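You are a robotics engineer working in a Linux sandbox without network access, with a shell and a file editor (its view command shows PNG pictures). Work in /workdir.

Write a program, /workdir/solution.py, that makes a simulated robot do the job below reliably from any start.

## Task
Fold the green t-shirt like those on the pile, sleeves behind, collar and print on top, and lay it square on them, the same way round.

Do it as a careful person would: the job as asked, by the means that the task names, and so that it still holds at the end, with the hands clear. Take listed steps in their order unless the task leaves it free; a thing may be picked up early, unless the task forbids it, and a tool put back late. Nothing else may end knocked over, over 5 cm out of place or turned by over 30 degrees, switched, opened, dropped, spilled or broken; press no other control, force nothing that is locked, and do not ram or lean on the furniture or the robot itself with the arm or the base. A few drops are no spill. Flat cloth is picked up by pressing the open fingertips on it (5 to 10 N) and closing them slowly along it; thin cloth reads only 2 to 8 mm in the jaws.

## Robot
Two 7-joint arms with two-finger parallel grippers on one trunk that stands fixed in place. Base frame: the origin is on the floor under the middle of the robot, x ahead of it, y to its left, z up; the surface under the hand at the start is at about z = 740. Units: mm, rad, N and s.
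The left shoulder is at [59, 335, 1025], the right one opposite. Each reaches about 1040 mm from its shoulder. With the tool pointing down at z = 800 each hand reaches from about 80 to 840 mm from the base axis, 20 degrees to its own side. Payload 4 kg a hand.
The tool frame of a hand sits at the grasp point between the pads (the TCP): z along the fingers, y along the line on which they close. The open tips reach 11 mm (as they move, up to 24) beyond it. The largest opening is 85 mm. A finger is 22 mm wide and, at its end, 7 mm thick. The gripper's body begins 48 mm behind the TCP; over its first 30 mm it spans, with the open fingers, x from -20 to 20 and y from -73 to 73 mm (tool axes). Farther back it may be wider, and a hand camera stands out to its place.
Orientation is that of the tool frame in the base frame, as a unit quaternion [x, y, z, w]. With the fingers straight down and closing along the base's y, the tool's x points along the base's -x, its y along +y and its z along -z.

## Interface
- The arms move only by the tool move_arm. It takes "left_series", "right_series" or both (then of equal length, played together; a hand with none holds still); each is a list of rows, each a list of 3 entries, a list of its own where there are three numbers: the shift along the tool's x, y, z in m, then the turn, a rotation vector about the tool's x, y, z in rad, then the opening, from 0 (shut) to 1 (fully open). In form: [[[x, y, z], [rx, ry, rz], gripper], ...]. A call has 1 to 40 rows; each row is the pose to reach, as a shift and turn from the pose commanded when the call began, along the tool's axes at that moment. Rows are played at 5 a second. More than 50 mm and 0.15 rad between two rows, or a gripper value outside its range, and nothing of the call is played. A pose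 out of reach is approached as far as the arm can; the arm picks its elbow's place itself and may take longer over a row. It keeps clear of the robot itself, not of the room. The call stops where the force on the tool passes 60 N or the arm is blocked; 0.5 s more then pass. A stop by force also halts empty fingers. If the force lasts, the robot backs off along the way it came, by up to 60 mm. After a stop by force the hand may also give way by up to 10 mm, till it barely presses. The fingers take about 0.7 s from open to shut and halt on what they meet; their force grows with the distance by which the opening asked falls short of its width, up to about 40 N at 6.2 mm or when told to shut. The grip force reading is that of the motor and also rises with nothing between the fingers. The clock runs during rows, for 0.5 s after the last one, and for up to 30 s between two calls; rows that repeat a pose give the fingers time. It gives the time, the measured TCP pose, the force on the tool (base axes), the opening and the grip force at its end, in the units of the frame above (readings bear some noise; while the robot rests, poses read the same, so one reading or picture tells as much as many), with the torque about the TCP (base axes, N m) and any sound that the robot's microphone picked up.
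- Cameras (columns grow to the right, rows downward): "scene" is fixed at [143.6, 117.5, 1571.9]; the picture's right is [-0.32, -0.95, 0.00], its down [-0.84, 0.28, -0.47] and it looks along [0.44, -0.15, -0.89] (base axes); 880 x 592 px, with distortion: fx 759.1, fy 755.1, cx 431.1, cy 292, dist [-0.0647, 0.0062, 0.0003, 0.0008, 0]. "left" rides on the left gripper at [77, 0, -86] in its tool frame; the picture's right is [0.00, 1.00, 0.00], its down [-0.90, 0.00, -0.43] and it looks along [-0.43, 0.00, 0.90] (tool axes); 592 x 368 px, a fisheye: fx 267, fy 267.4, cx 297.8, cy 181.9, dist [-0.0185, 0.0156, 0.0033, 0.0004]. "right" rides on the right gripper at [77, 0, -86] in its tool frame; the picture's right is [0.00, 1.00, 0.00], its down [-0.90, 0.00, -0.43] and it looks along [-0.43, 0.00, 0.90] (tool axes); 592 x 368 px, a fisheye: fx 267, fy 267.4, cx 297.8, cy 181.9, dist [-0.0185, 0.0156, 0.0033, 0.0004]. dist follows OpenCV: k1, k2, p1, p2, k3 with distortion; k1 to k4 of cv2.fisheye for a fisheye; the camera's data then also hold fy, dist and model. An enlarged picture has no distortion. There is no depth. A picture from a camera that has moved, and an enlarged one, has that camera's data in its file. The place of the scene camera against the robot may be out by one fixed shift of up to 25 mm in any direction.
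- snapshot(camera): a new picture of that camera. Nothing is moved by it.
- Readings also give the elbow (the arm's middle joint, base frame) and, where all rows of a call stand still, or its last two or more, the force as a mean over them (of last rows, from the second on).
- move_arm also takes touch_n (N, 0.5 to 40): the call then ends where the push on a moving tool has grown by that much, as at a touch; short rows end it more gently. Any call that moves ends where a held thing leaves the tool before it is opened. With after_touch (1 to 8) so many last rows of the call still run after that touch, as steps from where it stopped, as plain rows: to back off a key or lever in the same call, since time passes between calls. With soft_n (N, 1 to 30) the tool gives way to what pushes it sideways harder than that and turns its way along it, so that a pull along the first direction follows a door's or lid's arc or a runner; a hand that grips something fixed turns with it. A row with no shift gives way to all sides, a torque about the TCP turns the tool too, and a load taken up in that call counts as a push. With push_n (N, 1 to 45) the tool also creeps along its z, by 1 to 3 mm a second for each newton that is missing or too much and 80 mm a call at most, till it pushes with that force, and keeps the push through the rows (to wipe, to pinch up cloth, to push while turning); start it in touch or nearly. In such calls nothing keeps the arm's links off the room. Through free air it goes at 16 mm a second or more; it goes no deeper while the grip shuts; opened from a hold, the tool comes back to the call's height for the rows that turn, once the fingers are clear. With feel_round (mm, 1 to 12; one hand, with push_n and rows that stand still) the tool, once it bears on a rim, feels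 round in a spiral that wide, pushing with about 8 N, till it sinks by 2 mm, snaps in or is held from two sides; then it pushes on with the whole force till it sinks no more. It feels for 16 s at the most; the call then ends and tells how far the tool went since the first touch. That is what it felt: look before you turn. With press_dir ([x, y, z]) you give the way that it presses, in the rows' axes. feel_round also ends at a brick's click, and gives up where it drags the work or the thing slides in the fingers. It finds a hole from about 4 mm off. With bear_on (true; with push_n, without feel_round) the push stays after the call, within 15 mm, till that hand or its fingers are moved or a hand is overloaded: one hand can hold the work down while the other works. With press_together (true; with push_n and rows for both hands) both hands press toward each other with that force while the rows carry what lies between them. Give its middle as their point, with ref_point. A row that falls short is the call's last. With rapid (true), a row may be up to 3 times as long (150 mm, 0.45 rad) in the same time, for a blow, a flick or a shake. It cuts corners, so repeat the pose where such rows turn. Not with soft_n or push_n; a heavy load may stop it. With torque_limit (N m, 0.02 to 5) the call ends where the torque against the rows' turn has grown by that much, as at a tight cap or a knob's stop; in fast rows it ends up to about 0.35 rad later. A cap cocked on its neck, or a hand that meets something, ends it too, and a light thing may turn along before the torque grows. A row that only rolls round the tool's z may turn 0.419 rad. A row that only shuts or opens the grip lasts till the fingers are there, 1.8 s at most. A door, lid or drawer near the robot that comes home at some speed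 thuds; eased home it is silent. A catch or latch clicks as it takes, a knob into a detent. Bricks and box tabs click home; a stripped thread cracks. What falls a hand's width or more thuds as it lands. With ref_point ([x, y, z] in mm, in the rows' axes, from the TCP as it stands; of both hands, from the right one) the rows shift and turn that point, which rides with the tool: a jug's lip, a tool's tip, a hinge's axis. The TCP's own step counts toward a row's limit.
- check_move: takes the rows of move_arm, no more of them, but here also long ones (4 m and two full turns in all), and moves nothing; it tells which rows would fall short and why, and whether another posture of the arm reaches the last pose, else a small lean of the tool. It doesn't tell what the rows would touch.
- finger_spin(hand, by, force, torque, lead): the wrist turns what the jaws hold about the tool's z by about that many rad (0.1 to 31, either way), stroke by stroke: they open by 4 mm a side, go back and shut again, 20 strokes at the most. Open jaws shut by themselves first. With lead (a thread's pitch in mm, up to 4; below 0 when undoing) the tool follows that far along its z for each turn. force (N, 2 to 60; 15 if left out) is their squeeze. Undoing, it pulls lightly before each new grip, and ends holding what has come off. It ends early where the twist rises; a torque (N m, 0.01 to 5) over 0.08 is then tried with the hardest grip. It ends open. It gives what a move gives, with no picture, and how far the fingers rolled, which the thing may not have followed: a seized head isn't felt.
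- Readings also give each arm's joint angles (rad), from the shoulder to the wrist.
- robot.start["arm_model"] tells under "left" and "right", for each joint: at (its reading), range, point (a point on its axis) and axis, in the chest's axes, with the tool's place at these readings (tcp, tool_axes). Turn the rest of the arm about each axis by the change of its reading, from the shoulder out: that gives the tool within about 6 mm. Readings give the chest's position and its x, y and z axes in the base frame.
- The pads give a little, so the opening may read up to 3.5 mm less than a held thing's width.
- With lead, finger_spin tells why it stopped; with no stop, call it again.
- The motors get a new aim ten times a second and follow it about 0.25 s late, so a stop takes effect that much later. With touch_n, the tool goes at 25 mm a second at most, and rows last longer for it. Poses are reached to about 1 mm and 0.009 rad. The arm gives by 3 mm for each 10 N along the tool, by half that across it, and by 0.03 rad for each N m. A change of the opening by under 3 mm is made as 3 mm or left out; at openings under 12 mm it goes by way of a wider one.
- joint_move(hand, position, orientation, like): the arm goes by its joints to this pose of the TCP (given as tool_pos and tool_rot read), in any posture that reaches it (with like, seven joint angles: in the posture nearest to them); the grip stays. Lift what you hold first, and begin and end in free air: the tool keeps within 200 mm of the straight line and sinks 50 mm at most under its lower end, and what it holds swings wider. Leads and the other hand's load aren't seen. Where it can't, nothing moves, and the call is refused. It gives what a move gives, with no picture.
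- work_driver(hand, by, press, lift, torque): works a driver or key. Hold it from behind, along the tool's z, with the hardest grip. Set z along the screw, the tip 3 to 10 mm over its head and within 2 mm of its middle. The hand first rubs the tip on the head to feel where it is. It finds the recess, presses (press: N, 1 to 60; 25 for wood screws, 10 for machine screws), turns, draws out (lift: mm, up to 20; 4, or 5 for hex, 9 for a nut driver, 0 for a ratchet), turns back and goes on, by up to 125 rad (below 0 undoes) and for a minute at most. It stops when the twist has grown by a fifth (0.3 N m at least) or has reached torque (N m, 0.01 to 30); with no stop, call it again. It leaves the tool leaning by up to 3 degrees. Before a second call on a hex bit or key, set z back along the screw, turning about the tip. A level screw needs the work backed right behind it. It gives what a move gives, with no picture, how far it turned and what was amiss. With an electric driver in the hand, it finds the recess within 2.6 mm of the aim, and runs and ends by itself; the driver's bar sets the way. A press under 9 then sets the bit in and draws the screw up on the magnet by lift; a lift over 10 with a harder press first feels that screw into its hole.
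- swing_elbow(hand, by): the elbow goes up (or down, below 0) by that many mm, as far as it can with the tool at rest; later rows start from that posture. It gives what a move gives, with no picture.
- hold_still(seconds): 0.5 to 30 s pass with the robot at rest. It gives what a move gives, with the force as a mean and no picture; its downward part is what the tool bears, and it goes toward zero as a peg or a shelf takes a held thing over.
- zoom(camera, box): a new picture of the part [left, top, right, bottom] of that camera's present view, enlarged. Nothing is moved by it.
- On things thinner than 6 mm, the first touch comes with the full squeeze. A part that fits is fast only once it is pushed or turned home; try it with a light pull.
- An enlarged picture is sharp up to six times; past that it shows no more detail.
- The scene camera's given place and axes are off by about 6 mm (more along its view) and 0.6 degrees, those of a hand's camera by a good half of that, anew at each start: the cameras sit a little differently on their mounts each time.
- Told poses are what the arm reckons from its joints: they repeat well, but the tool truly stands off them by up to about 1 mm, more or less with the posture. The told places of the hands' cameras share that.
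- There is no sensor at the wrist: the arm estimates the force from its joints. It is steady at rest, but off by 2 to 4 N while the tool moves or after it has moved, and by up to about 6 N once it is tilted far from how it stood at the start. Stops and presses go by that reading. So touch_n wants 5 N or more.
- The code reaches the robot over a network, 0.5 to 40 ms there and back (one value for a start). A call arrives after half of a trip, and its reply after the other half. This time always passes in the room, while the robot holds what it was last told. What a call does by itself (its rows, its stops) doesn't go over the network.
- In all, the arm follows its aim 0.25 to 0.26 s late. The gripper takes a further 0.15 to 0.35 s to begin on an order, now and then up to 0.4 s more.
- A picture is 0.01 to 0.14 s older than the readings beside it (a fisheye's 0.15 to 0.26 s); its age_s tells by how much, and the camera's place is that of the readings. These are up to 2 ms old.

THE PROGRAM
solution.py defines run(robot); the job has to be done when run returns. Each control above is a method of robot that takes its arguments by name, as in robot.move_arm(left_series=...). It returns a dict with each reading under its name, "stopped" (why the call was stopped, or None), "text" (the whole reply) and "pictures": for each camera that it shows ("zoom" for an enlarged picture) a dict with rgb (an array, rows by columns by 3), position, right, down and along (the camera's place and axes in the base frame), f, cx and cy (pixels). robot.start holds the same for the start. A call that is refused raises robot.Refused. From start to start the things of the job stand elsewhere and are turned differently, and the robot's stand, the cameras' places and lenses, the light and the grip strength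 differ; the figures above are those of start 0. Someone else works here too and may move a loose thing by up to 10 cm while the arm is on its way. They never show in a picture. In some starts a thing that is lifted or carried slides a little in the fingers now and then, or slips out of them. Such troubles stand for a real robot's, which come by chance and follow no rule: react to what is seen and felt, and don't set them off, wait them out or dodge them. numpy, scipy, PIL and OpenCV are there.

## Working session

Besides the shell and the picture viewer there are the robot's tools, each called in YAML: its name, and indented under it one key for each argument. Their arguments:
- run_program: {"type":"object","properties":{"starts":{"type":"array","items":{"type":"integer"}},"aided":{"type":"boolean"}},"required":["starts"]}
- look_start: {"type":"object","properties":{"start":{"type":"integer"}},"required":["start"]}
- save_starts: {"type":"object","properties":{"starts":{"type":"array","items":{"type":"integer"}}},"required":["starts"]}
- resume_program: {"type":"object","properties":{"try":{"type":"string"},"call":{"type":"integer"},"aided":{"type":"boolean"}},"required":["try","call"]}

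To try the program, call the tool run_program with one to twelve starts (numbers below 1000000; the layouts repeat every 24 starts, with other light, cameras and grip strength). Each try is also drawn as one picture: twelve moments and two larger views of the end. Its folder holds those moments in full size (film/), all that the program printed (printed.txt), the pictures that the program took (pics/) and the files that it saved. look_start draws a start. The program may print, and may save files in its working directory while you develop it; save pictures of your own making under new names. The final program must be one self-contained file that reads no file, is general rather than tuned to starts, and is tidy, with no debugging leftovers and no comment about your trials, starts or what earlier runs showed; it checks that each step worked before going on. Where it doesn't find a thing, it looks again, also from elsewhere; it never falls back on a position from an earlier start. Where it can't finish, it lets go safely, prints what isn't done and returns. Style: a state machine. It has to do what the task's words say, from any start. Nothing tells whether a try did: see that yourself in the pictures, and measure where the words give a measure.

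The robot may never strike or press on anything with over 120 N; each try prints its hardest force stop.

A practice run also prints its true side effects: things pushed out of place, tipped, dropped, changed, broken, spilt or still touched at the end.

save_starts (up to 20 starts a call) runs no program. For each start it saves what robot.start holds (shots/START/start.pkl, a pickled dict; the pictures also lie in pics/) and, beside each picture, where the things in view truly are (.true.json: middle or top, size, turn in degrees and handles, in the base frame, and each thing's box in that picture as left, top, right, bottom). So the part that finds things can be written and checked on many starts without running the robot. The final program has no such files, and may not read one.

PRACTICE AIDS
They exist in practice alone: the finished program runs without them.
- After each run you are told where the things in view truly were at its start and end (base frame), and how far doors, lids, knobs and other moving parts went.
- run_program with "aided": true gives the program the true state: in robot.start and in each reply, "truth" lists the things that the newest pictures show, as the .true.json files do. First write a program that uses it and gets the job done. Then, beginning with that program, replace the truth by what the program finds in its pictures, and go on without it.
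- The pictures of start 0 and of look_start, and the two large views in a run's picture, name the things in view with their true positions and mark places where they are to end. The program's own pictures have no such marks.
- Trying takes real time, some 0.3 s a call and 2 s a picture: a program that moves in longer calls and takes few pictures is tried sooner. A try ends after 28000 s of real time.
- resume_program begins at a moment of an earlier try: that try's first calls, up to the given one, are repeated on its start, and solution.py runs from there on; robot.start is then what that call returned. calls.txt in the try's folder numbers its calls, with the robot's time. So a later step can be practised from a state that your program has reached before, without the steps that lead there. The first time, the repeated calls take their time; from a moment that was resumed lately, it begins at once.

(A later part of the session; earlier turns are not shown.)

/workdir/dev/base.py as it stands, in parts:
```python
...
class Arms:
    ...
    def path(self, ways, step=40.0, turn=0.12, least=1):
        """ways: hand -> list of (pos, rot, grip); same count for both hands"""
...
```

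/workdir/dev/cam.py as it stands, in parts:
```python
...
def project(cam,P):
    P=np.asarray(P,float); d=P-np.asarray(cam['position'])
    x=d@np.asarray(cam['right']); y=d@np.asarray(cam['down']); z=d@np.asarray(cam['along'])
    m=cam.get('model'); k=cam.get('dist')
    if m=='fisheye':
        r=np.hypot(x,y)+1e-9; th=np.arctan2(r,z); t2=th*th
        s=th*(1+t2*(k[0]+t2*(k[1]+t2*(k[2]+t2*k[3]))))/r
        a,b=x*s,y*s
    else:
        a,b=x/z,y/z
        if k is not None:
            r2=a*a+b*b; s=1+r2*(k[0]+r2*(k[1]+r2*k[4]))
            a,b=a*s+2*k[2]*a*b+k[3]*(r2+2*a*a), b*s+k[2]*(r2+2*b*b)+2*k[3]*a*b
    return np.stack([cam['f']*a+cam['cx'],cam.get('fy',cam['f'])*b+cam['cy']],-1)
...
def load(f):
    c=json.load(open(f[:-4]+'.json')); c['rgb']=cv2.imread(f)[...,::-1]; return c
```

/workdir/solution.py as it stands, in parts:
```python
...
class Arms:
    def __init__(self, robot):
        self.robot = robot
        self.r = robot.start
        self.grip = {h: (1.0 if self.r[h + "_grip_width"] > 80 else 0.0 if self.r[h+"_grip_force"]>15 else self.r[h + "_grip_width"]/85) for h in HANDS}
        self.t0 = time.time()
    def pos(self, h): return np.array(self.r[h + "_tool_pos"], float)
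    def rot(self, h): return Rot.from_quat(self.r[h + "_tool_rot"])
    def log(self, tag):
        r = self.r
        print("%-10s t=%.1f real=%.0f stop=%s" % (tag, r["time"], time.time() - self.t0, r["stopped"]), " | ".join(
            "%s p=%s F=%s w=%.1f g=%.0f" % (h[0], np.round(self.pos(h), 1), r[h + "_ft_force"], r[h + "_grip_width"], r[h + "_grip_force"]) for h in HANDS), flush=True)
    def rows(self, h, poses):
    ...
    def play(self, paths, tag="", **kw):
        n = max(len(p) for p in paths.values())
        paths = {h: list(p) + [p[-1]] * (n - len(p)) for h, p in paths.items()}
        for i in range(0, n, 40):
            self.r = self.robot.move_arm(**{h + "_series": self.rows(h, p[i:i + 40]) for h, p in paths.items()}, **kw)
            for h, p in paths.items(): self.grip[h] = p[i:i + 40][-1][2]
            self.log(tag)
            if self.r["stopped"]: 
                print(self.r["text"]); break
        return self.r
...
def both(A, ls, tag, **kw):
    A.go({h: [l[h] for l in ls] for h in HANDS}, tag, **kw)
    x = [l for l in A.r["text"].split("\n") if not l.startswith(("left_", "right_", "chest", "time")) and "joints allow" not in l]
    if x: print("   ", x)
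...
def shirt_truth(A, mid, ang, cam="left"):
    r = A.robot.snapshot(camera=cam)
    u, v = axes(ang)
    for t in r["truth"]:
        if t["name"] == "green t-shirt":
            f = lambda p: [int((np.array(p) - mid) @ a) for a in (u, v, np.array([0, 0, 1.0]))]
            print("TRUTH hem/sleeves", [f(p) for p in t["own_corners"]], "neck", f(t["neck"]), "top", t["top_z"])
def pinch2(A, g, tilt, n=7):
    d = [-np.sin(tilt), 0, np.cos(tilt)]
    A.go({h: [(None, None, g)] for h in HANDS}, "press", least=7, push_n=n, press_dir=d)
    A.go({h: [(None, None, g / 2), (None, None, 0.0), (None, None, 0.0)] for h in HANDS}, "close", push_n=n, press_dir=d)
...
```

View /workdir/pics/o.png

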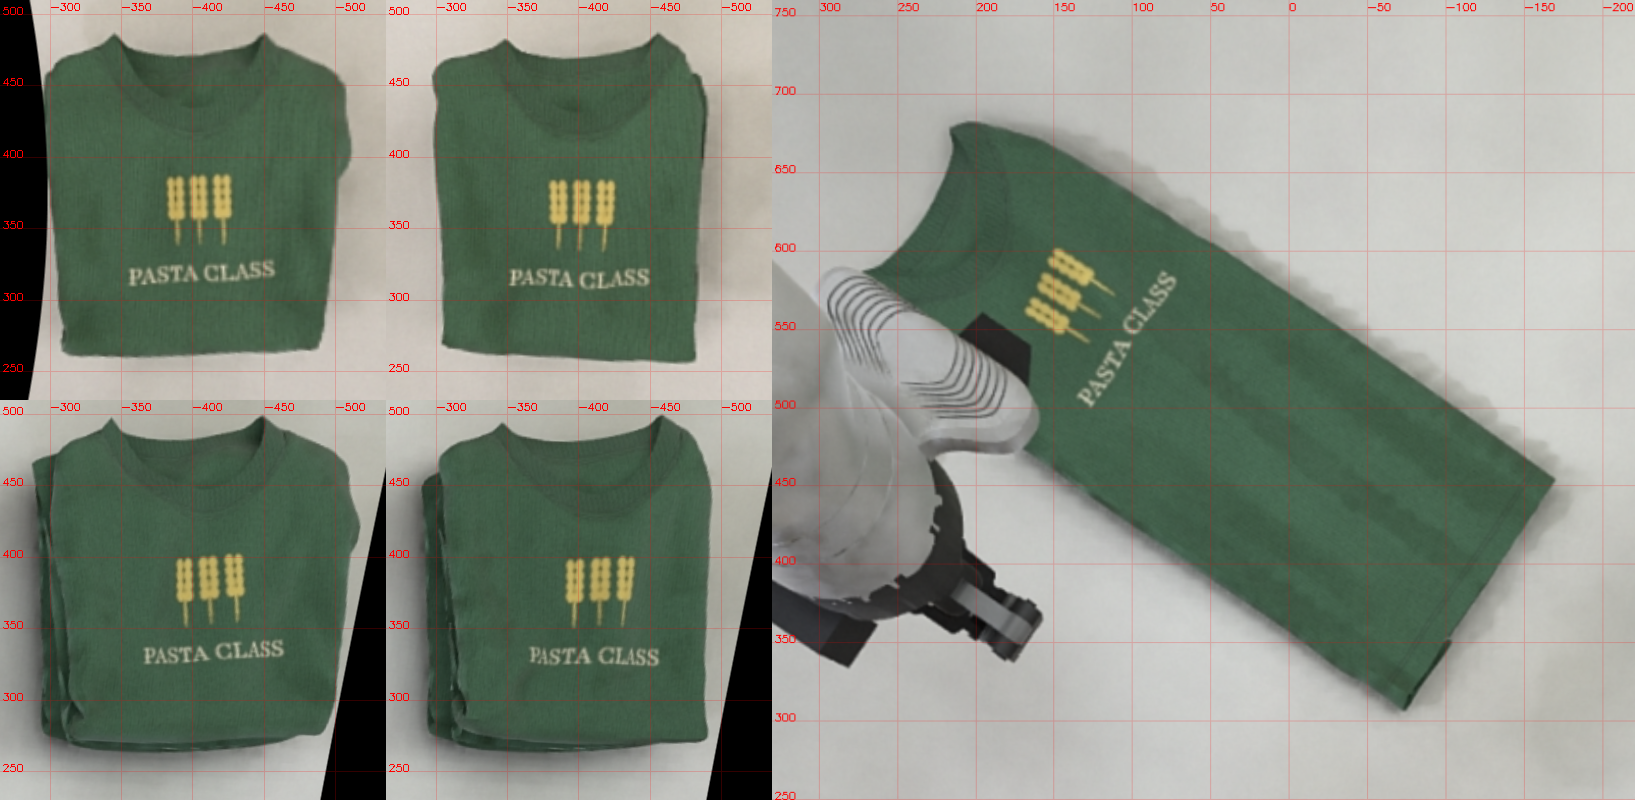

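```bash
cd /workdir; python3 - <<'E'
import sys,pickle; sys.path.insert(0,'dev')
from cam import *
rows=[]
for s in range(24):
    st=pickle.load(open(f'shots/{s}/start.pkl','rb')); line=f'{s:2d}'
    for c in ['scene','left','right']:
        im=cv2.GaussianBlur(st['pictures'][c]['rgb'].astype(np.float32),(0,0),0.8)
        v=im.min(2); w=np.median(im[v>np.percentile(v,75)],0)
        n=im*(200/w)
        g=(n[...,1]-np.maximum(n[...,0],n[...,2]))/(n[...,1]+20)
        m=g>0.085
        core=cv2.erode(m.astype(np.uint8),np.ones((7,7)))>0
        far=cv2.dilate(m.astype(np.uint8),np.ones((9,9)))==0
        line+=f' | w{w.astype(int)} g {np.percentile(g[core],[2,50]).round(2)} bg {np.percentile(g[far],99.9):.2f}'
        if s in (1,8,16,23):
            o=np.clip(n,0,255).astype(np.uint8)[...,::-1].copy(); cs,_=cv2.findContours(m.astype(np.uint8),cv2.RETR_LIST,cv2.CHAIN_APPROX_NONE); cv2.drawContours(o,cs,-1,(0,0,255),1)
            rows.append(cv2.resize(o,(444,280),interpolation=cv2.INTER_AREA))
    if s%2==0: print(line)
cv2.imwrite('pics/o.png',np.vstack([np.hstack(rows[i:i+3]) for i in range(0,12,3)]))
E
```

```text
 0 | w[185 196 209] g [0.13 0.15] bg 0.01 | w[218 221 233] g [0.11 0.13] bg 0.02 | w[224 229 235] g [0.11 0.13] bg 0.03
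 2 | w[218 223 226] g [0.13 0.15] bg 0.02 | w[236 230 226] g [0.12 0.16] bg 0.03 | w[227 217 206] g [0.13 0.15] bg 0.02
 4 | w[202 201 190] g [0.15 0.17] bg 0.01 | w[186 177 166] g [0.14 0.17] bg 0.02 | w[215 209 202] g [0.14 0.16] bg 0.02
 6 | w[198 209 207] g [0.14 0.16] bg 0.02 | w[194 194 183] g [0.12 0.16] bg 0.02 | w[210 216 210] g [0.13 0.15] bg 0.02
 8 | w[210 198 186] g [0.15 0.17] bg 0.01 | w[251 236 217] g [0.13 0.16] bg 0.02 | w[224 223 214] g [0.14 0.17] bg 0.02
10 | w[218 218 208] g [0.15 0.16] bg 0.01 | w[219 218 210] g [0.16 0.18] bg 0.04 | w[243 242 236] g [0.15 0.17] bg 0.02
12 | w[184 186 182] g [0.14 0.16] bg 0.02 | w[181 171 163] g [0.13 0.16] bg 0.05 | w[205 201 192] g [0.12 0.15] bg 0.02
14 | w[207 202 196] g [0.14 0.16] bg 0.01 | w[218 208 207] g [0.12 0.14] bg 0.03 | w[203 205 208] g [0.13 0.15] bg 0.02
16 | w[205 205 212] g [0.12 0.14] bg 0.02 | w[226 231 239] g [0.11 0.13] bg 0.03 | w[230 230 236] g [0.11 0.13] bg 0.02
18 | w[191 197 200] g [0.13 0.15] bg 0.02 | w[201 200 202] g [0.12 0.15] bg 0.04 | w[187 187 186] g [0.11 0.14] bg 0.02
20 | w[208 211 209] g [0.14 0.16] bg 0.02 | w[211 193 180] g [0.13 0.16] bg 0.05 | w[224 220 215] g [0.12 0.15] bg 0.02
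22 | w[197 188 180] g [0.14 0.16] bg 0.01 | w[210 206 203] g [0.12 0.16] bg 0.04 | w[200 198 193] g [0.14 0.16] bg 0.03
```

View /workdir/pics/o.png

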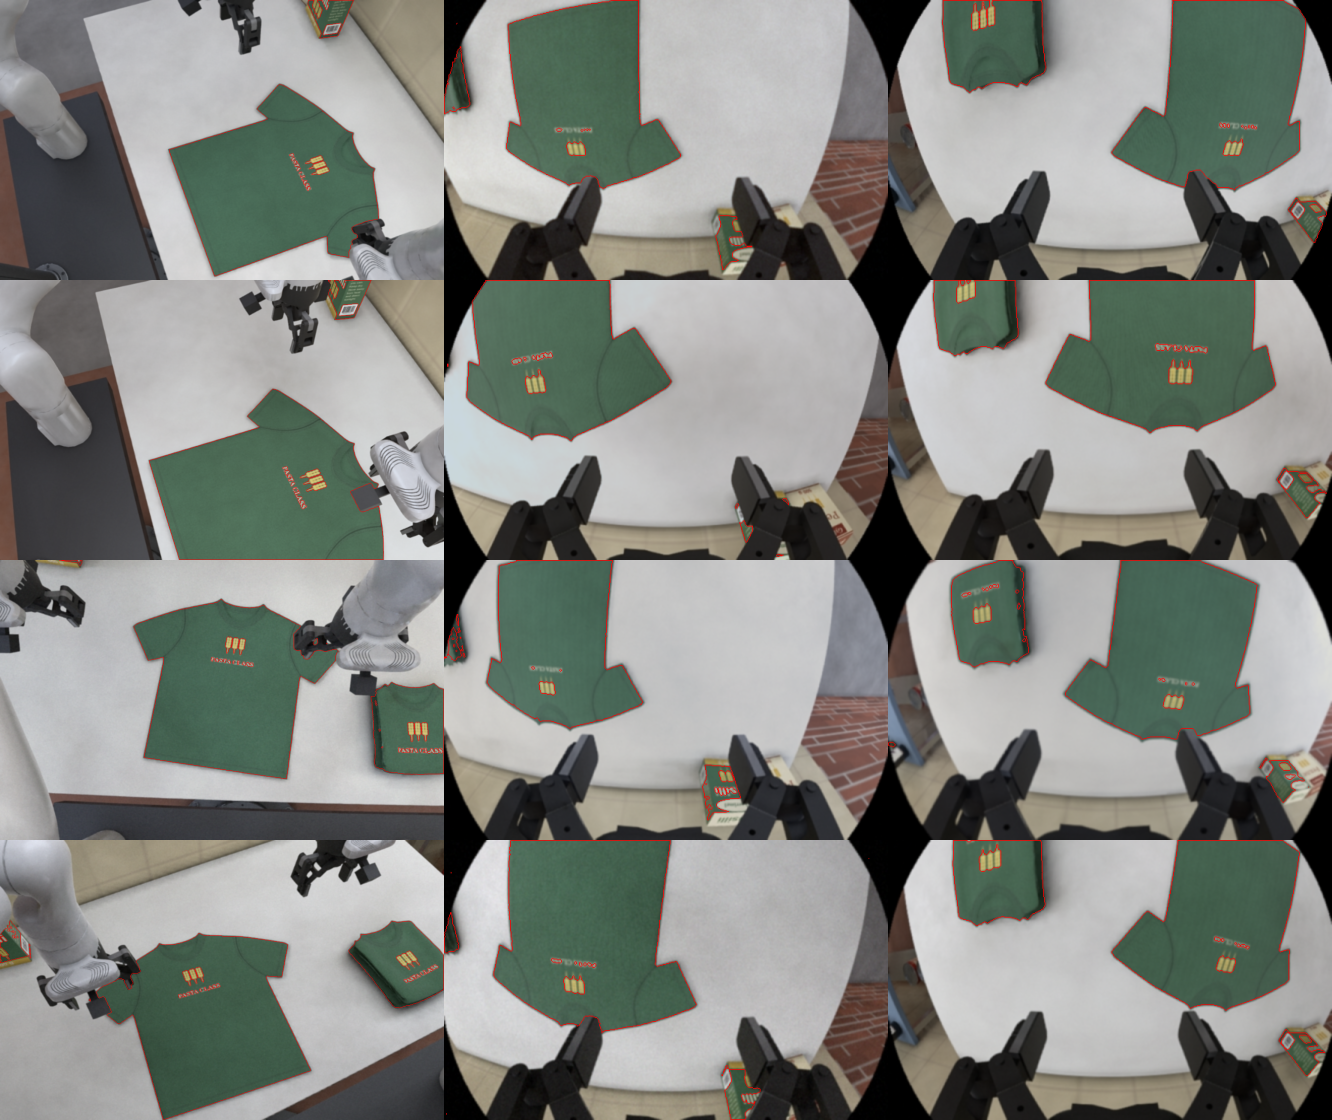

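```bash
cd /workdir; cat > dev/main.py <<'E'
"""Fold a flat T-shirt like those on the pile and lay it on them.

Both hands pinch the shirt along one fold line, lift it and lay it down in an S, which
puts both sides with their sleeves underneath.  They then pinch the strip across its
middle, so that it hangs in half, and lay it on the pile with the collar half on top.
Units are mm and rad, in the base frame.
"""
import itertools

import cv2
import numpy as np
from scipy.optimize import minimize
from scipy.spatial import cKDTree
from scipy.spatial.transform import Rotation

HANDS = ("left", "right")
SIDE = {"left": 1.0, "right": -1.0}
TABLE_Z = 740.0
DOWN = Rotation.from_quat([0, 1, 0, 0])
CAMERA_IN_TOOL = np.array([77.0, 0.0, -86.0])
FINGER = 24.0           # shut fingertips beyond the TCP
PRESS_N = 7.0
EMPTY_WIDTH = 1.8       # jaws that read less than this hold nothing

SEAM_MARGIN = 19.0      # from the shoulder seam and the hem to the first pinches
SIDE_OPENING = 0.5
SIDE_RIDGE = 18.0       # depth of the cloth in the jaws
MIDDLE_OPENING = 0.65
MIDDLE_RIDGE = 20.0
MIDDLE_HALF = 48.0      # inboard, so that the jaws also bear the flaps and sleeves
MIDDLE_TILT = 0.7       # the wrists stay apart and the far arm reaches the pile


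class Trouble(Exception):
    """A step did not work."""


class Lost(Trouble):
    """A hand no longer holds the cloth."""


# ---------------------------------------------------------------- poses
# A pose is [x, y, z, yaw, lean, tilt, opening].  With all angles zero the fingers point
# down and close along y; lean swings them along that line, tilt toward the camera.

def axes(angle):
    """Unit vectors along and to the left of a heading."""
    return np.array([np.cos(angle), np.sin(angle)]), np.array([-np.sin(angle), np.cos(angle)])


def wrap(angle):
    return (angle + np.pi) % (2 * np.pi) - np.pi


def pose(xy, z, yaw, lean=0.0, tilt=0.0, opening=0.0):
    return np.array([xy[0], xy[1], z, yaw, lean, tilt, opening], float)


def rotation(p):
    return Rotation.from_euler("ZXY", p[..., 3:6]) * DOWN


def changed(poses, rise=0.0, back=0.0, opening=None):
    """The poses raised, drawn back along their fingers, or with another opening."""
    result = {}
    for hand, p in poses.items():
        p = p.copy()
        p[:3] += rotation(p).apply([0, 0, -back]) + [0, 0, rise]
        p[6] = p[6] if opening is None else opening
        result[hand] = p
    return result


def look_pose(xy, z, yaw):
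    """Puts the hand camera at (xy, z), with the spot under it clear of the fingers."""
    p = pose(xy, z, yaw, tilt=0.21, opening=1.0)
    p[:3] -= rotation(p).apply(CAMERA_IN_TOOL)
    return p


def along_poses(middle, z, heading, half, lean=0.0, tilt=0.0):
    """Hands on a lengthwise line, the left one at the collar; they lean to its right."""
    u, _ = axes(heading)
    return {"left": pose(middle + half * u, z, heading, -lean, -tilt),
            "right": pose(middle - half * u, z, heading - np.pi, lean)}


def across_poses(middle, z, heading, lean=0.0):
    """Hands on a crosswise line, tilted toward each other; they lean to the collar."""
    _, v = axes(heading)
    return {hand: pose(middle + side * MIDDLE_HALF * v, z, heading + side * np.pi / 2,
                       -side * lean, MIDDLE_TILT) for hand, side in SIDE.items()}


class Arms:
    """Moves the hands through waypoints, each a dict of hand -> pose."""

    def __init__(self, robot):
        self.robot = robot
        self.reply = robot.start
        self.opening = {hand: min(1.0, self.width(hand) / 85.0) for hand in HANDS}
        self.shoulder, self.longest, self.hand_length = {}, {}, {}
        for hand in HANDS:
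            model = robot.start["arm_model"][hand]
            shoulder, elbow, wrist = np.array(model["point"])[[1, 3, 5]]
            self.shoulder[hand] = shoulder + robot.start["chest position"]
            self.longest[hand] = np.linalg.norm(elbow - shoulder) + np.linalg.norm(wrist - elbow)
            self.hand_length[hand] = np.linalg.norm(model["tcp"] - wrist)

    def width(self, hand):
        return self.reply[hand + "_grip_width"]

    def pose(self, hand):
        turn = Rotation.from_quat(self.reply[hand + "_tool_rot"]) * DOWN.inv()
        yaw, lean, tilt = turn.as_euler("ZXY")
        centre = SIDE[hand] * 1.9       # each wrist has its room to turn on one side
        x, y, z = self.reply[hand + "_tool_pos"]
        return pose((x, y), z, centre + wrap(yaw - centre), lean, tilt, self.opening[hand])

    def poses(self):
        return {hand: self.pose(hand) for hand in HANDS}

    def margin(self, waypoints):
        """By how much the wrists stay clear of full stretch and of the shoulders."""
        margins = []
        for hand in HANDS:
            p = np.array([w[hand] for w in waypoints])
            wrist = p[:, :3] - rotation(p).apply([0, 0, self.hand_length[hand]])
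            reach = np.linalg.norm(wrist - self.shoulder[hand], axis=1)
            margins += [self.longest[hand] - reach.max()]
            margins += [np.linalg.norm(wrist - s, axis=1).min() - 245 for s in self.shoulder.values()]
        return min(margins)

    def move(self, *waypoints, step=40.0, rows=1, holding=False, **options):
        """Goes straight from waypoint to waypoint, in at least so many rows each."""
        hands = [hand for hand in HANDS if hand in waypoints[0]]
        path = [np.array([self.pose(hand) for hand in hands])]
        for waypoint in waypoints:
            start, goal = path[-1], np.array([waypoint[hand] for hand in hands])
            count = max(rows, np.linalg.norm((goal - start)[:, :3], axis=1).max() / step,
                        np.linalg.norm((goal - start)[:, 3:6], axis=1).max() / 0.115)
            for share in np.linspace(0, 1, int(np.ceil(count)) + 1)[1:]:
                path.append(np.c_[(start + share * (goal - start))[:, :6], goal[:, 6]])
        for first in range(1, len(path), 40):
            part = np.array(path[first:first + 40])
            self._play({hand: part[:, i] for i, hand in enumerate(hands)}, options)
            if holding and not all(self.holds(hand) for hand in hands):
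                raise Lost("the cloth slipped out of a hand")
            short = max(np.linalg.norm(self.pose(hand)[:3] - part[-1, i, :3]) for i, hand in enumerate(hands))
            if self.reply["stopped"] or (short > 12 and "push_n" not in options):
                raise Trouble("a move ended early (%s)" % (self.reply["stopped"] or "out of reach"))

    def _play(self, paths, options):
        series = {}
        for hand, path in paths.items():
            now = self.pose(hand)
            back = rotation(now).inv()
            shifts = back.apply(path[:, :3] - now[:3]) / 1000
            turns = (back * rotation(path)).as_rotvec()
            series[hand + "_series"] = [[s.tolist(), t.tolist(), float(g)]
                                        for s, t, g in zip(shifts, turns, path[:, 6])]
        try:
            self.reply = self.robot.move_arm(**series, **options)
        except self.robot.Refused as refusal:
            raise Trouble("a move was refused (%s)" % refusal) from refusal
        self.opening.update({hand: path[-1, 6] for hand, path in paths.items()})

    def holds(self, hand):
        return self.opening[hand] == 0 and self.width(hand) > EMPTY_WIDTH

    def pinch(self, tilt):
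        """Presses the open fingertips straight down and shuts them along the cloth."""
        press = {"push_n": PRESS_N, "press_dir": [-np.sin(tilt), 0.0, np.cos(tilt)]}
        self.move(self.poses(), rows=7, **press)
        here = self.poses()
        half = changed(here, opening=self.opening["left"] / 2)
        shut = changed(here, opening=0.0)
        self.move(half, shut, shut, **press)

    def let_go(self, opening):
        """Opens the jaws a little and draws them off the cloth."""
        self.move(changed(self.poses(), opening=opening))
        self.move(changed(self.poses(), back=45), changed(self.poses(), back=45, rise=70), step=25)

    def picture(self, camera):
        return self.robot.snapshot(camera=camera)["pictures"][camera]


# ---------------------------------------------------------------- seeing

def project(picture, points):
    """Pixel coordinates of base-frame points."""
    rays = points - picture["position"]
    x, y, z = (rays @ picture[axis] for axis in ("right", "down", "along"))
    k = picture["dist"]
    if picture["model"] == "fisheye":
        radius = np.hypot(x, y) + 1e-9
        angle = np.arctan2(radius, z)
        scale = angle * np.polyval([k[3], k[2], k[1], k[0], 1], angle ** 2) / radius
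        a, b = x * scale, y * scale
    else:
        a, b = x / z, y / z
        r2 = a * a + b * b
        scale = np.polyval([k[4], k[1], k[0], 1], r2)
        a, b = (a * scale + 2 * k[2] * a * b + k[3] * (r2 + 2 * a * a),
                b * scale + 2 * k[3] * a * b + k[2] * (r2 + 2 * b * b))
    return picture["f"] * a + picture["cx"], picture["fy"] * b + picture["cy"]


class TopView:
    """A picture laid out on a level plane round a spot, with the table made neutral grey."""

    def __init__(self, picture, z, centre, radius, cell):
        self.cell = cell
        steps = np.arange(-radius, radius, cell)
        self.xy = np.stack(np.meshgrid(centre[0] + steps, centre[1] + steps, indexing="ij"), -1)
        columns, rows = project(picture, np.dstack([self.xy, np.full(self.xy.shape[:2], z)]))
        rgb = cv2.GaussianBlur(picture["rgb"].astype(np.float32), (0, 0), 0.7)
        level = rgb.min(axis=2)
        rgb *= 200 / np.median(rgb[level > 0.75 * np.percentile(level, 98)], axis=0)
        self.rgb = cv2.remap(rgb, columns.astype(np.float32), rows.astype(np.float32), cv2.INTER_LINEAR)
        height, width = level.shape
        self.seen = (columns > 1) & (columns < width - 2) & (rows > 1) & (rows < height - 2)
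        red, green, blue = cv2.split(self.rgb)
        self.cloth = self.seen & (np.minimum(green - red, 2 * (green - blue)) > 0.1 * (green + 20))

    def grown(self, mask, by):
        size = 2 * int(np.ceil(abs(by) / self.cell)) + 1
        kernel = cv2.getStructuringElement(cv2.MORPH_ELLIPSE, (size, size))
        return (cv2.dilate if by > 0 else cv2.erode)(mask.astype(np.uint8), kernel) > 0

    def patches(self, least_area=6000):
        """The green things in view, the largest first."""
        contours, _ = cv2.findContours(self.cloth.astype(np.uint8), cv2.RETR_EXTERNAL, cv2.CHAIN_APPROX_NONE)
        contours = [c for c in contours if cv2.contourArea(c) * self.cell ** 2 > least_area]
        return sorted((Patch(self, c) for c in contours), key=lambda patch: -patch.area)

    def patch_at(self, xy):
        return min(self.patches(), key=lambda patch: np.linalg.norm(patch.centre - xy), default=None)

    def edges(self):
        """Points where green cloth borders on bare table."""
        bare = self.seen & ~self.cloth & (self.rgb.min(axis=2) > 110)
        bare = self.grown(self.grown(bare, -8), 8)
        rim = self.cloth & ~self.grown(self.cloth, -self.cell)
        return self.xy[rim & self.grown(bare, 4)]


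class Patch:
    """The outline of a garment seen from above, with its print."""

    def __init__(self, view, contour):
        mask = cv2.drawContours(np.zeros(view.cloth.shape, np.uint8), [contour], 0, 1, cv2.FILLED) > 0
        self.outline = view.xy[contour[:, 0, 1], contour[:, 0, 0]]
        self.tree = cKDTree(self.outline)
        self.area = mask.sum() * view.cell ** 2
        self.centre = view.xy[mask].mean(axis=0)
        self.whole = view.seen[view.grown(mask, 4)].all() and not (mask[[0, -1]].any() or mask[:, [0, -1]].any())
        self.emblem = self.heading = None
        red, _, blue = cv2.split(view.rgb)
        ink = np.maximum(red - np.median(red[mask]) - 22, 0) * view.grown(mask, -14)
        emblem = ink * (red - blue > 35)
        words = ink * ~view.grown(emblem > 0, 12)
        if (emblem > 0).sum() * view.cell ** 2 > 300 and (words > 0).sum() * view.cell ** 2 > 100:
            self.emblem, below = (np.tensordot(w, view.xy, 2) / w.sum() for w in (emblem, words))
            self.heading = np.arctan2(*(self.emblem - below)[::-1])

    def align(self):
        """Moves centre and heading onto the mirror line, and measures the ends along it."""
        def asymmetry(guess):
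            _, v = axes(self.heading + guess[1] / 200)
            aside = (self.outline[::3] - self.centre) @ v - guess[0]
            return np.minimum(self.tree.query(self.outline[::3] - 2 * aside[:, None] * v)[0], 25).mean()

        best = minimize(asymmetry, [0, 0], method="Nelder-Mead",
                        options={"initial_simplex": [[0, 0], [5, 0], [0, 15]], "xatol": 0.1, "fatol": 0.01})
        self.asymmetry = best.fun
        self.heading = wrap(self.heading + best.x[1] / 200)
        self.u, self.v = axes(self.heading)
        self.centre = self.centre + best.x[0] * self.v
        self.along, self.aside = ((self.outline - self.centre) @ axis for axis in (self.u, self.v))
        self.bottom = np.median(self.along[(self.along < 0) & (abs(self.aside) < 60)])
        self.top = self.along.max()
        self.length = self.top - self.bottom

    def at(self, along, aside=0.0):
        return self.centre + along * self.u + aside * self.v

    def sides(self, share):
        """Right and left edge, that share of the length above the lower end."""
        row = self.aside[abs(self.along - self.bottom - share * self.length) < 4]
        return np.array([row.min(), row.max()])

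    def width(self, *shares):
        return np.mean([np.ptp(self.sides(share)) for share in shares])


# ---------------------------------------------------------------- the job

class Job:
    """Each state does one step, checks it and returns the next state."""

    def __init__(self, robot):
        self.arms = Arms(robot)
        self.pictures = list(robot.start["pictures"].values())
        self.table = TABLE_Z
        self.shirt = self.pile = self.strip = self.pile_top = None
        self.shirt_guess = self.pile_guess = None

    # -- looking

    def park_pose(self, hand):
        return pose((430, SIDE[hand] * 430), self.table + 300, self.arms.pose(hand)[3], opening=self.arms.opening[hand])

    def survey(self, hand, xy, heading, z, distance, turn=0.0, other=None):
        """Measures the garment at height z near xy from straight above, centring the view on it."""
        for _ in range(4):
            self.arms.move({hand: look_pose(xy, z + distance, heading + turn), **(other or {})})
            patch = TopView(self.arms.picture(hand), z, xy, 0.8 * distance, distance / 330).patch_at(xy)
            if patch is None:
                return None
            if patch.heading is not None:
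                patch.align()
                centred = np.linalg.norm(patch.centre - xy) < 0.09 * distance and abs(patch.heading - heading) < 0.15
                if patch.whole and centred:
                    return patch
                heading = np.clip(patch.heading, -1.3, 1.3)
            xy = patch.centre
        return None

    def print_height(self, hand, patch, z):
        """Height of the print under the hand, by its parallax over a step sideways."""
        first = self.arms.picture(hand)
        aside = self.arms.pose(hand)
        aside[:2] += 90 * axes(aside[3])[1] * np.sign(axes(aside[3])[1][0] + 1e-9)
        self.arms.move({hand: aside})
        second = self.arms.picture(hand)
        found = [TopView(p, z, patch.centre, 220, 1.0).patch_at(patch.centre) for p in (first, second)]
        if any(f is None or f.emblem is None for f in found):
            raise Trouble("the print on the pile is not to be seen")
        base = (first["position"] - second["position"])[:2]
        scale = 1 - (found[0].emblem - found[1].emblem) @ base / (base @ base)
        return first["position"][2] - (first["position"][2] - z) / scale

    def still_there(self, patch):
        """Whether the cloth edges that the lowered hands see are where they were measured."""
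        edges = np.vstack([TopView(self.arms.picture(hand), self.table + 4, self.arms.pose(hand), 130, 1.5).edges()
                           for hand in HANDS])
        return len(edges) > 30 and np.percentile(patch.tree.query(edges)[0], 80) < 10

    def search(self):
        """Finds shirt and pile roughly, in the pictures at hand and then from overviews."""
        for x, y in (480, 250), (380, 380), (600, 150), (None, None):
            patches = sorted((patch for picture in self.pictures
                              for patch in TopView(picture, self.table, (450, 0), 750, 4.0).patches(10000)
                              if 150 < patch.centre[0] < 750), key=lambda patch: -patch.area)
            self.pictures = []
            apart = [patch for patch in patches if np.linalg.norm(patch.centre - patches[0].centre) > 300]
            if apart:
                self.shirt_guess = patches[0].centre, np.clip(patches[0].heading or 0.0, -0.5, 0.5)
                self.pile_guess = apart[0].centre
                return self.measure_pile
            if x is not None:
                self.arms.move({hand: look_pose((x, side * y), self.table + 500, 0.0) for hand, side in SIDE.items()})
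                self.pictures = [self.arms.picture(camera) for camera in ("scene",) + HANDS]
        raise Trouble("the shirt and the pile were not both found")

    def measure_pile(self):
        hand = "left" if self.pile_guess[1] > 0 else "right"
        turn = SIDE[hand] * np.pi / 2
        rough = self.survey(hand, self.pile_guess, 0.0, self.table + 50, 350, turn)
        if rough is None:
            raise Trouble("the pile was not found")
        self.pile_top = self.print_height(hand, rough, self.table + 50)
        self.pile = self.survey(hand, rough.centre, rough.heading, self.pile_top - 7, 330, turn)
        if self.pile is None or self.pile.asymmetry > 6 or not 5 < self.pile_top - self.table < 200:
            raise Trouble("the pile could not be measured")
        self.pile_guess = self.pile.centre
        return self.measure_shirt

    def measure_shirt(self):
        aside = self.park_pose("right")
        aside[3] = -np.pi
        self.shirt = self.survey("left", *self.shirt_guess, self.table + 3, 530, other={"right": aside})
        if self.shirt is None or self.shirt.asymmetry > 8 or self.shirt.area < 3 * self.pile.area:
            raise Trouble("the shirt does not lie open")
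        self.shirt_guess = self.shirt.centre, self.shirt.heading
        return self.plan_sides

    # -- folding the sides behind

    def side_path(self, centre, heading, tilt):
        """Waypoints from the pinch on the flat shirt to a strip with this centre and heading."""
        shirt, fold = self.shirt, self.fold
        shoulder = shirt.along[(abs(abs(shirt.aside) - fold) < 3) & (shirt.along > 0)].mean()
        half = (shoulder - shirt.bottom) / 2 - SEAM_MARGIN
        start = shirt.at((shoulder + shirt.bottom) / 2, fold)
        hanging = fold + np.ptp(shirt.aside) / 2 - SIDE_RIDGE
        body = 2 * fold - SIDE_RIDGE
        floor = self.table + FINGER
        _, v = axes(heading)

        def lay(inward, height, lean):
            """The fingertips this far inside the strip's left edge and above the table."""
            spot = centre + (fold - inward + FINGER * np.sin(lean)) * v
            return along_poses(spot, self.table + height + FINGER * np.cos(lean), heading, half + 1.5, lean, tilt)

        first = hanging - body
        touch = SIDE_RIDGE + body - first
        over = centre + (fold - touch + 8) * v
        lift = [along_poses(start, floor, shirt.heading, half, 0.0, tilt),
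                along_poses(start - 20 * shirt.v, floor + 100, shirt.heading, half + 1.5, 0.1, tilt)]
        for share in 0.25, 0.6, 1.0:
            lift.append(along_poses((1 - share) * (start - 50 * shirt.v) + share * over,
                                    floor + 140 + share * (hanging - 120),
                                    shirt.heading + share * (heading - shirt.heading), half + 1.5, 0.25, tilt))
        down = [lay(touch, hanging, 0.25), lay(touch + first + 4, body - 4, 0.25),
                lay(SIDE_RIDGE + 0.55 * body, 0.6 * body, 0.35), lay(SIDE_RIDGE + 35, 34, 0.55),
                lay(SIDE_RIDGE, 17, 0.6)]
        return lift, down

    def plan_sides(self):
        """Chooses where the strip is to lie, so that both arms have room for every step."""
        self.fold = self.pile.width(0.3, 0.5, 0.7) / 2 + 2
        nearest = min(self.shirt.outline[:, 0].min(), self.pile.outline[:, 0].min())
        plans = []
        for tilt in 0.0, 0.25, 0.5:
            for x, y, heading in itertools.product(range(460, 601, 20), range(-60, 181, 30), (0.6, 0.75, 0.9)):
                centre, (u, v) = np.array([x, y], float), axes(heading)
                corners = np.array([centre + a * self.shirt.length / 2 * u + b * self.fold * v
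                                    for a in (-1, 1) for b in (-1, 1)])
                if corners[:, 0].min() < nearest + 10 or self.pile.tree.query(corners)[0].min() < 90:
                    continue
                lift, down = self.side_path(centre, heading, tilt)
                middle = across_poses(centre, self.table + FINGER, heading)
                later = self.arms.margin(lift[2:] + down + [middle])
                plans.append((min(later, self.arms.margin(lift[:2]) + 40), later, x, y, heading, tilt))
            if plans and max(plans)[0] > 45:
                break
        if not plans or max(plans)[0] < 10:
            raise Trouble("the shirt is out of reach")
        *_, x, y, heading, self.side_tilt = max(plans)
        self.station = np.array([x, y], float), heading
        return self.pinch_side

    def pinch_side(self):
        lift, _ = self.side_path(*self.station, self.side_tilt)
        spots = changed(lift[0], opening=SIDE_OPENING)
        self.arms.move(changed(spots, rise=110), changed(spots, rise=7))
        if not self.still_there(self.shirt):
            self.arms.move(changed(spots, rise=140))
            return self.measure_shirt
        self.arms.pinch(0.0)
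        self.table = self.arms.pose("right")[2] - FINGER - 2
        return self.fold_sides

    def fold_sides(self):
        lift, down = self.side_path(*self.station, self.side_tilt)
        self.arms.move(*lift[1:], lift[-1], step=28, holding=True)
        self.arms.move(*down, step=20, holding=True)
        self.arms.let_go(0.25)
        return self.measure_strip

    def measure_strip(self):
        centre, heading = self.station
        aside = across_poses(centre - 170 * axes(heading)[1], self.table + 240, heading)["right"]
        aside[5:] = 0.3, MIDDLE_OPENING
        self.arms.move(changed(self.arms.poses(), rise=60))
        self.strip = self.survey("left", centre, heading, self.table + 9, 380, np.pi / 2, other={"right": aside})
        if self.strip is None:
            raise Trouble("the sides are not folded")
        return self.pinch_middle

    # -- folding in half onto the pile

    def pinch_middle(self):
        strip = self.strip
        along = strip.bottom + strip.length / 2 - 8
        self.middle = strip.at(along, strip.sides(0.48).mean())
        self.drop = strip.top - along - MIDDLE_RIDGE
        spots = changed(across_poses(self.middle, self.table + FINGER, strip.heading), opening=MIDDLE_OPENING)
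        self.arms.move(changed(spots, rise=90, back=60), changed(spots, rise=50), changed(spots, rise=12))
        if not self.still_there(strip):
            self.arms.move(changed(spots, rise=60, back=80))
            return self.measure_strip
        self.arms.pinch(MIDDLE_TILT)
        return self.stack

    def stack(self):
        pile, heading = self.pile, self.strip.heading
        floor = self.pile_top + FINGER - 4
        high = floor + self.drop + 30
        far, near = pile.top + 2, pile.bottom + MIDDLE_RIDGE - 1
        self.arms.move(across_poses(self.middle, self.table + 140, heading),
                       across_poses(self.middle, high, heading, 0.2), step=25, holding=True)
        over = across_poses(pile.at(far), high, pile.heading, 0.5)
        self.arms.move(across_poses((self.middle + pile.at(far)) / 2, high, (heading + pile.heading) / 2, 0.35),
                       over, over, step=32, holding=True)
        self.arms.move(*(across_poses(pile.at(far + share * (near - far)), floor + height, pile.heading, lean)
                         for share, height, lean in ((0, self.drop - 3, 0.5), (0.5, 0.54 * self.drop, 0.3),
                                                     (0.85, 53, 0.2), (1, 18, 0.2))), step=20, holding=True)
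        self.arms.let_go(0.35)
        return self.verify

    def verify(self):
        pile = self.pile
        hand, other = HANDS if pile.centre[1] > 0 else HANDS[::-1]
        away = self.park_pose(other)
        away[1] /= 2
        self.arms.move({other: away})
        top = self.survey(hand, pile.centre, pile.heading, self.pile_top + 12, 330, SIDE[hand] * np.pi / 2)
        if top is None:
            raise Trouble("the shirt does not lie on the pile with its print up")
        self.top = top
        print("The shirt is folded and lies on the pile.")
        return None


def run(robot):
    job = Job(robot)
    state = job.search
    try:
        while state:
            state = state()
    except Trouble as trouble:
        print("Not done:", trouble)
E
cat > dev/hook.py <<'E'


# ======== development wrapper
import time as _time
_run = run
def run(robot):
    t0 = _time.time(); n = [0]
    class W:
        start = robot.start; Refused = robot.Refused; truth = robot.start.get("truth")
        def __getattr__(s, name):
            def call(**kw):
                r = getattr(robot, name)(**kw); n[0] += 1
                if "truth" in r and r["truth"]: W.truth = r["truth"]
                if name == "move_arm":
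                    x = [l for l in r["text"].split("\n") if not l.startswith(("left_", "right_", "chest", "time")) and "joints allow" not in l]
                    LOG.write("%d t=%.1f real=%.0f stop=%s %s %s\n" % (n[0], r["time"], _time.time() - t0, r["stopped"], " | ".join(
                        "%s p=%s F=%s w=%.1f g=%.0f" % (h[0], np.round(r[h + "_tool_pos"]), np.round(r[h + "_ft_force"]), r[h + "_grip_width"], r[h + "_grip_force"]) for h in HANDS), x or ""))
                    LOG.flush()
                    if x or r["stopped"]: print("#%d" % n[0], r["stopped"], x)
                return r
            return call
    LOG = open("log.txt", "w")
    def rel(p):
        for t in W.truth or []:
            if t["name"] == "green t-shirt":
                f = lambda q: [int((np.array(q[:2]) - p.centre) @ a) for a in (p.u, p.v)] + [int(q[2])]
                return "true hem/sleeves %s neck %s top %d" % ([f(q) for q in t["own_corners"]], f(t["neck"]), t["top_z"])
        return ""
    def show(p):
        return "c=%s h=%.1f L=%.0f [%.0f,%.0f] asym=%.1f emb=%s sides=%s" % (p.centre.round(), np.degrees(p.heading), p.length, p.bottom, p.top, p.asymmetry,
            [int((p.emblem - p.centre) @ a) for a in (p.u, p.v)], [p.sides(s).round().astype(int).tolist() for s in (0.08, 0.3, 0.5, 0.7, 0.88)])
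    def wrapped(name, f):
        def g(self):
            LOG.write("== %s\n" % name)
            try:
                return f(self)
            except Trouble as e:
                print("#%d %s: TROUBLE %s" % (n[0], name, e)); raise
            finally:
              try:
                if name == "measure_pile" and self.pile: print("#%d pile top %.0f" % (n[0], self.pile_top), show(self.pile))
                if name == "measure_shirt" and self.shirt: LOG.write("shirt %s %s\n" % (show(self.shirt), rel(self.shirt)))
                if name == "plan_sides": LOG.write("plan %s tilt %s fold %.1f\n" % (self.station, self.side_tilt, self.fold))
                if name == "measure_strip" and self.strip: print("#%d strip" % n[0], show(self.strip), rel(self.strip))
                if name == "verify" and getattr(self, "top", None): print("#%d top" % n[0], show(self.top), rel(self.pile)); W().snapshot(camera="scene")
              except Exception as e: print("hook", repr(e))
        g.__name__ = name
        return g
    for name in [k for k, f in vars(Job).items() if callable(f) and f.__code__.co_argcount == 1 and not k.startswith("_")]:
        setattr(Job, name, wrapped(name, getattr(Job, name)))
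    _run(W())
    print("real %.0f s" % (_time.time() - t0))
E
cat dev/main.py dev/hook.py > solution.py
cat > dev/t1.py <<'E'
import sys,pickle,json,time; sys.path.insert(0,'dev')
from main import *
for s in range(24):
    class R: start=pickle.load(open(f'shots/{s}/start.pkl','rb'))
    T=[t for c in ['scene','left','right'] for t in json.load(open(f'shots/{s}/pics/000_{c}.true.json'))['things']]
    sh=[t for t in T if t['name']=='green t-shirt'][0]; pl=max([t for t in T if t['name'].startswith('folded')],key=lambda t:t['centre'][2])
    j=Job(R); t=time.time()
    try: j.search()
    except AttributeError: print(s,'needs overview'); continue
    print(s,(j.shirt_guess[0]-sh['centre'][:2]).round(),round(j.shirt_guess[1]-np.arctan2(*(np.array(sh['neck'])-sh['centre'])[1::-1]),2),(j.pile_guess-pl['centre'][:2]).round(),round(time.time()-t,2),end=' ; ')
E
python3 dev/t1.py
```

```text
0 [-2.  3.] 0.03 [ -6. -27.] 0.14 ; 1 [ 2. 30.] 0.04 [ 24. -34.] 0.1 ; 2 [ 2. -8.] -0.02 [  8. -25.] 0.09 ; 3 [ 8. 16.] 0.09 [-10. -34.] 0.09 ; 4 [19. 16.] -0.01 [ 37. -16.] 0.1 ; 5 [-12. -13.] -0.02 [ -5. -33.] 0.1 ; 6 [-4. 11.] 0.02 [ 10. -41.] 0.1 ; 7 [-9. 26.] 0.01 [  9. -20.] 0.1 ; 8 [10. 30.] 0.02 [ 29. -32.] 0.11 ; 9 [25. 10.] 0.01 [ 34. -30.] 0.11 ; 10 [-8. 15.] -0.0 [ -7. -34.] 0.1 ; 11 [-9.  6.] 0.02 [ -2. -30.] 0.1 ; 12 [ 5. -2.] 0.02 [ 11. -46.] 0.09 ; 13 [-0. -9.] -0.0 [  9. -52.] 0.1 ; 14 [-15.  -6.] -0.02 [ -7. -31.] 0.1 ; 15 [ 0. -1.] 0.04 [ 16. -23.] 0.1 ; 16 [10. 11.] -0.0 [ -9. -33.] 0.1 ; 17 [-12.  -7.] 0.07 [ -0. -36.] 0.1 ; 18 [ -5. -21.] 0.0 [  2. -39.] 0.1 ; 19 [-5.  3.] -0.02 [  2. -35.] 0.1 ; 20 [-11.  -8.] -0.0 [ -0. -30.] 0.1 ; 21 [-11.  -4.] 0.04 [ 17. -23.] 0.09 ; 22 [-3.  2.] -0.0 [ -2. -40.] 0.09 ; 23 [  2. -10.] 0.02 [ 25. -40.] 0.1 ; 
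```

```bash
cd /workdir; ls runs; cat dev/main.py dev/hook.py > solution.py; python3 -c "import ast;ast.parse(open('solution.py').read())"; wc -l solution.py
```

```text
003_start15
004_start15
005_start15
006_start15
007_start15
578 solution.py
```

run_program:
  starts: [0,7,2]
  aided: true

```text
start 0: the program ran to its end; ended at 10 s after 8 calls; force stops 0; side effects: none; picture: runs/008_start0/film.png
truly, at the start (base frame, mm): green t-shirt middle [532.0, -47.0, 742.0], its own corners (two of the hem, then the upper outer ends) [[297.0, 115.0, 742.0], [304.0, -218.0, 742.0], [652.0, -296.0, 742.0], [642.0, 208.0, 743.0]], the middle of its top edge [735.0, -42.0, 742.0], 100% lying open; folded green t-shirt middle [421.0, -449.0, 792.0], turned -90.0 degrees; folded green t-shirt middle [427.0, -455.0, 771.0], turned -89.0 degrees; folded green t-shirt middle [430.0, -450.0, 750.0], turned -91.0 degrees
truly, at the end (base frame, mm): green t-shirt middle [532.0, -47.0, 742.0], its own corners (two of the hem, then the upper outer ends) [[297.0, 115.0, 742.0], [304.0, -218.0, 742.0], [652.0, -296.0, 742.0], [642.0, 208.0, 743.0]], the middle of its top edge [735.0, -42.0, 742.0], 100% lying open; folded green t-shirt middle [421.0, -449.0, 792.0], turned -90.0 degrees; folded green t-shirt middle [427.0, -455.0, 771.0], turned -89.0 degrees; folded green t-shirt middle [430.0, -450.0, 750.0], turned -91.0 degrees
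#7 pile top 799 c=[ 418. -447.] h=1.6 L=220 [-107,113] asym=0.9 emb=[-2, 2] sides=[[-85, 85], [-88, 87], [-90, 90], [-90, 91], [-91, 91]]
#8 None ['left hand out of reach, approached as far as the arm can: row 10 (row 10: joint 6 at its end (1 is at the shoulder); short by 19.0 mm and 0.017 rad)']
#8 measure_shirt: TROUBLE a move ended early (out of reach)
Not done: a move ended early (out of reach)
real 18 s

start 7: the program ran to its end; ended at 9 s after 8 calls; force stops 0; side effects: none; picture: runs/008_start7/film.png
truly, at the start (base frame, mm): green t-shirt middle [546.0, 90.0, 742.0], its own corners (two of the hem, then the upper outer ends) [[369.0, 314.0, 742.0], [277.0, -6.0, 742.0], [587.0, -184.0, 743.0], [726.0, 301.0, 743.0]], the middle of its top edge [741.0, 34.0, 742.0], 100% lying open; folded green t-shirt middle [421.0, -349.0, 792.0], turned -90.0 degrees; folded green t-shirt middle [427.0, -355.0, 771.0], turned -89.0 degrees; folded green t-shirt middle [430.0, -351.0, 750.0], turned -91.0 degrees; fusilli box middle [887.0, 530.0, 832.0], turned -99.0 degrees
truly, at the end (base frame, mm): green t-shirt middle [546.0, 90.0, 742.0], its own corners (two of the hem, then the upper outer ends) [[369.0, 314.0, 742.0], [277.0, -6.0, 742.0], [587.0, -184.0, 743.0], [726.0, 301.0, 743.0]], the middle of its top edge [741.0, 34.0, 742.0], 100% lying open; folded green t-shirt middle [421.0, -349.0, 792.0], turned -90.0 degrees; folded green t-shirt middle [427.0, -355.0, 771.0], turned -89.0 degrees; folded green t-shirt middle [430.0, -351.0, 750.0], turned -91.0 degrees
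#7 pile top 779 c=[ 414. -352.] h=1.3 L=228 [-111,117] asym=0.9 emb=[-2, 1] sides=[[-89, 88], [-91, 90], [-93, 93], [-94, 93], [-94, 94]]
#8 None ['left hand out of reach, approached as far as the arm can: row 11 (row 11: joint 6, 7 at its end (1 is at the shoulder); short by 22.0 mm and 0.035 rad)']
#8 measure_shirt: TROUBLE a move ended early (out of reach)
Not done: a move ended early (out of reach)
real 16 s

start 2: the program ran to its end; ended at 9 s after 8 calls; force stops 0; side effects: none; picture: runs/008_start2/film.png
truly, at the start (base frame, mm): green t-shirt middle [544.0, 74.0, 742.0], its own corners (two of the hem, then the upper outer ends) [[297.0, 215.0, 742.0], [331.0, -116.0, 742.0], [684.0, -166.0, 743.0], [632.0, 336.0, 743.0]], the middle of its top edge [746.0, 94.0, 742.0], 100% lying open; folded green t-shirt middle [471.0, -399.0, 792.0], turned -90.0 degrees; folded green t-shirt middle [477.0, -405.0, 771.0], turned -89.0 degrees; folded green t-shirt middle [480.0, -401.0, 750.0], turned -91.0 degrees
truly, at the end (base frame, mm): green t-shirt middle [544.0, 74.0, 742.0], its own corners (two of the hem, then the upper outer ends) [[297.0, 215.0, 742.0], [331.0, -116.0, 742.0], [684.0, -166.0, 743.0], [632.0, 336.0, 743.0]], the middle of its top edge [746.0, 94.0, 742.0], 100% lying open; folded green t-shirt middle [471.0, -399.0, 792.0], turned -90.0 degrees; folded green t-shirt middle [477.0, -405.0, 771.0], turned -89.0 degrees; folded green t-shirt middle [480.0, -401.0, 750.0], turned -91.0 degrees
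#7 pile top 785 c=[ 471. -399.] h=1.2 L=229 [-111,117] asym=0.9 emb=[-2, 1] sides=[[-89, 88], [-91, 91], [-93, 94], [-94, 94], [-94, 94]]
#8 None ['left hand out of reach, approached as far as the arm can: row 10 (row 10: joint 6 at its end (1 is at the shoulder); short by 9.0 mm and 0.017 rad)']
#8 measure_shirt: TROUBLE a move ended early (out of reach)
Not done: a move ended early (out of reach)
real 17 s
```

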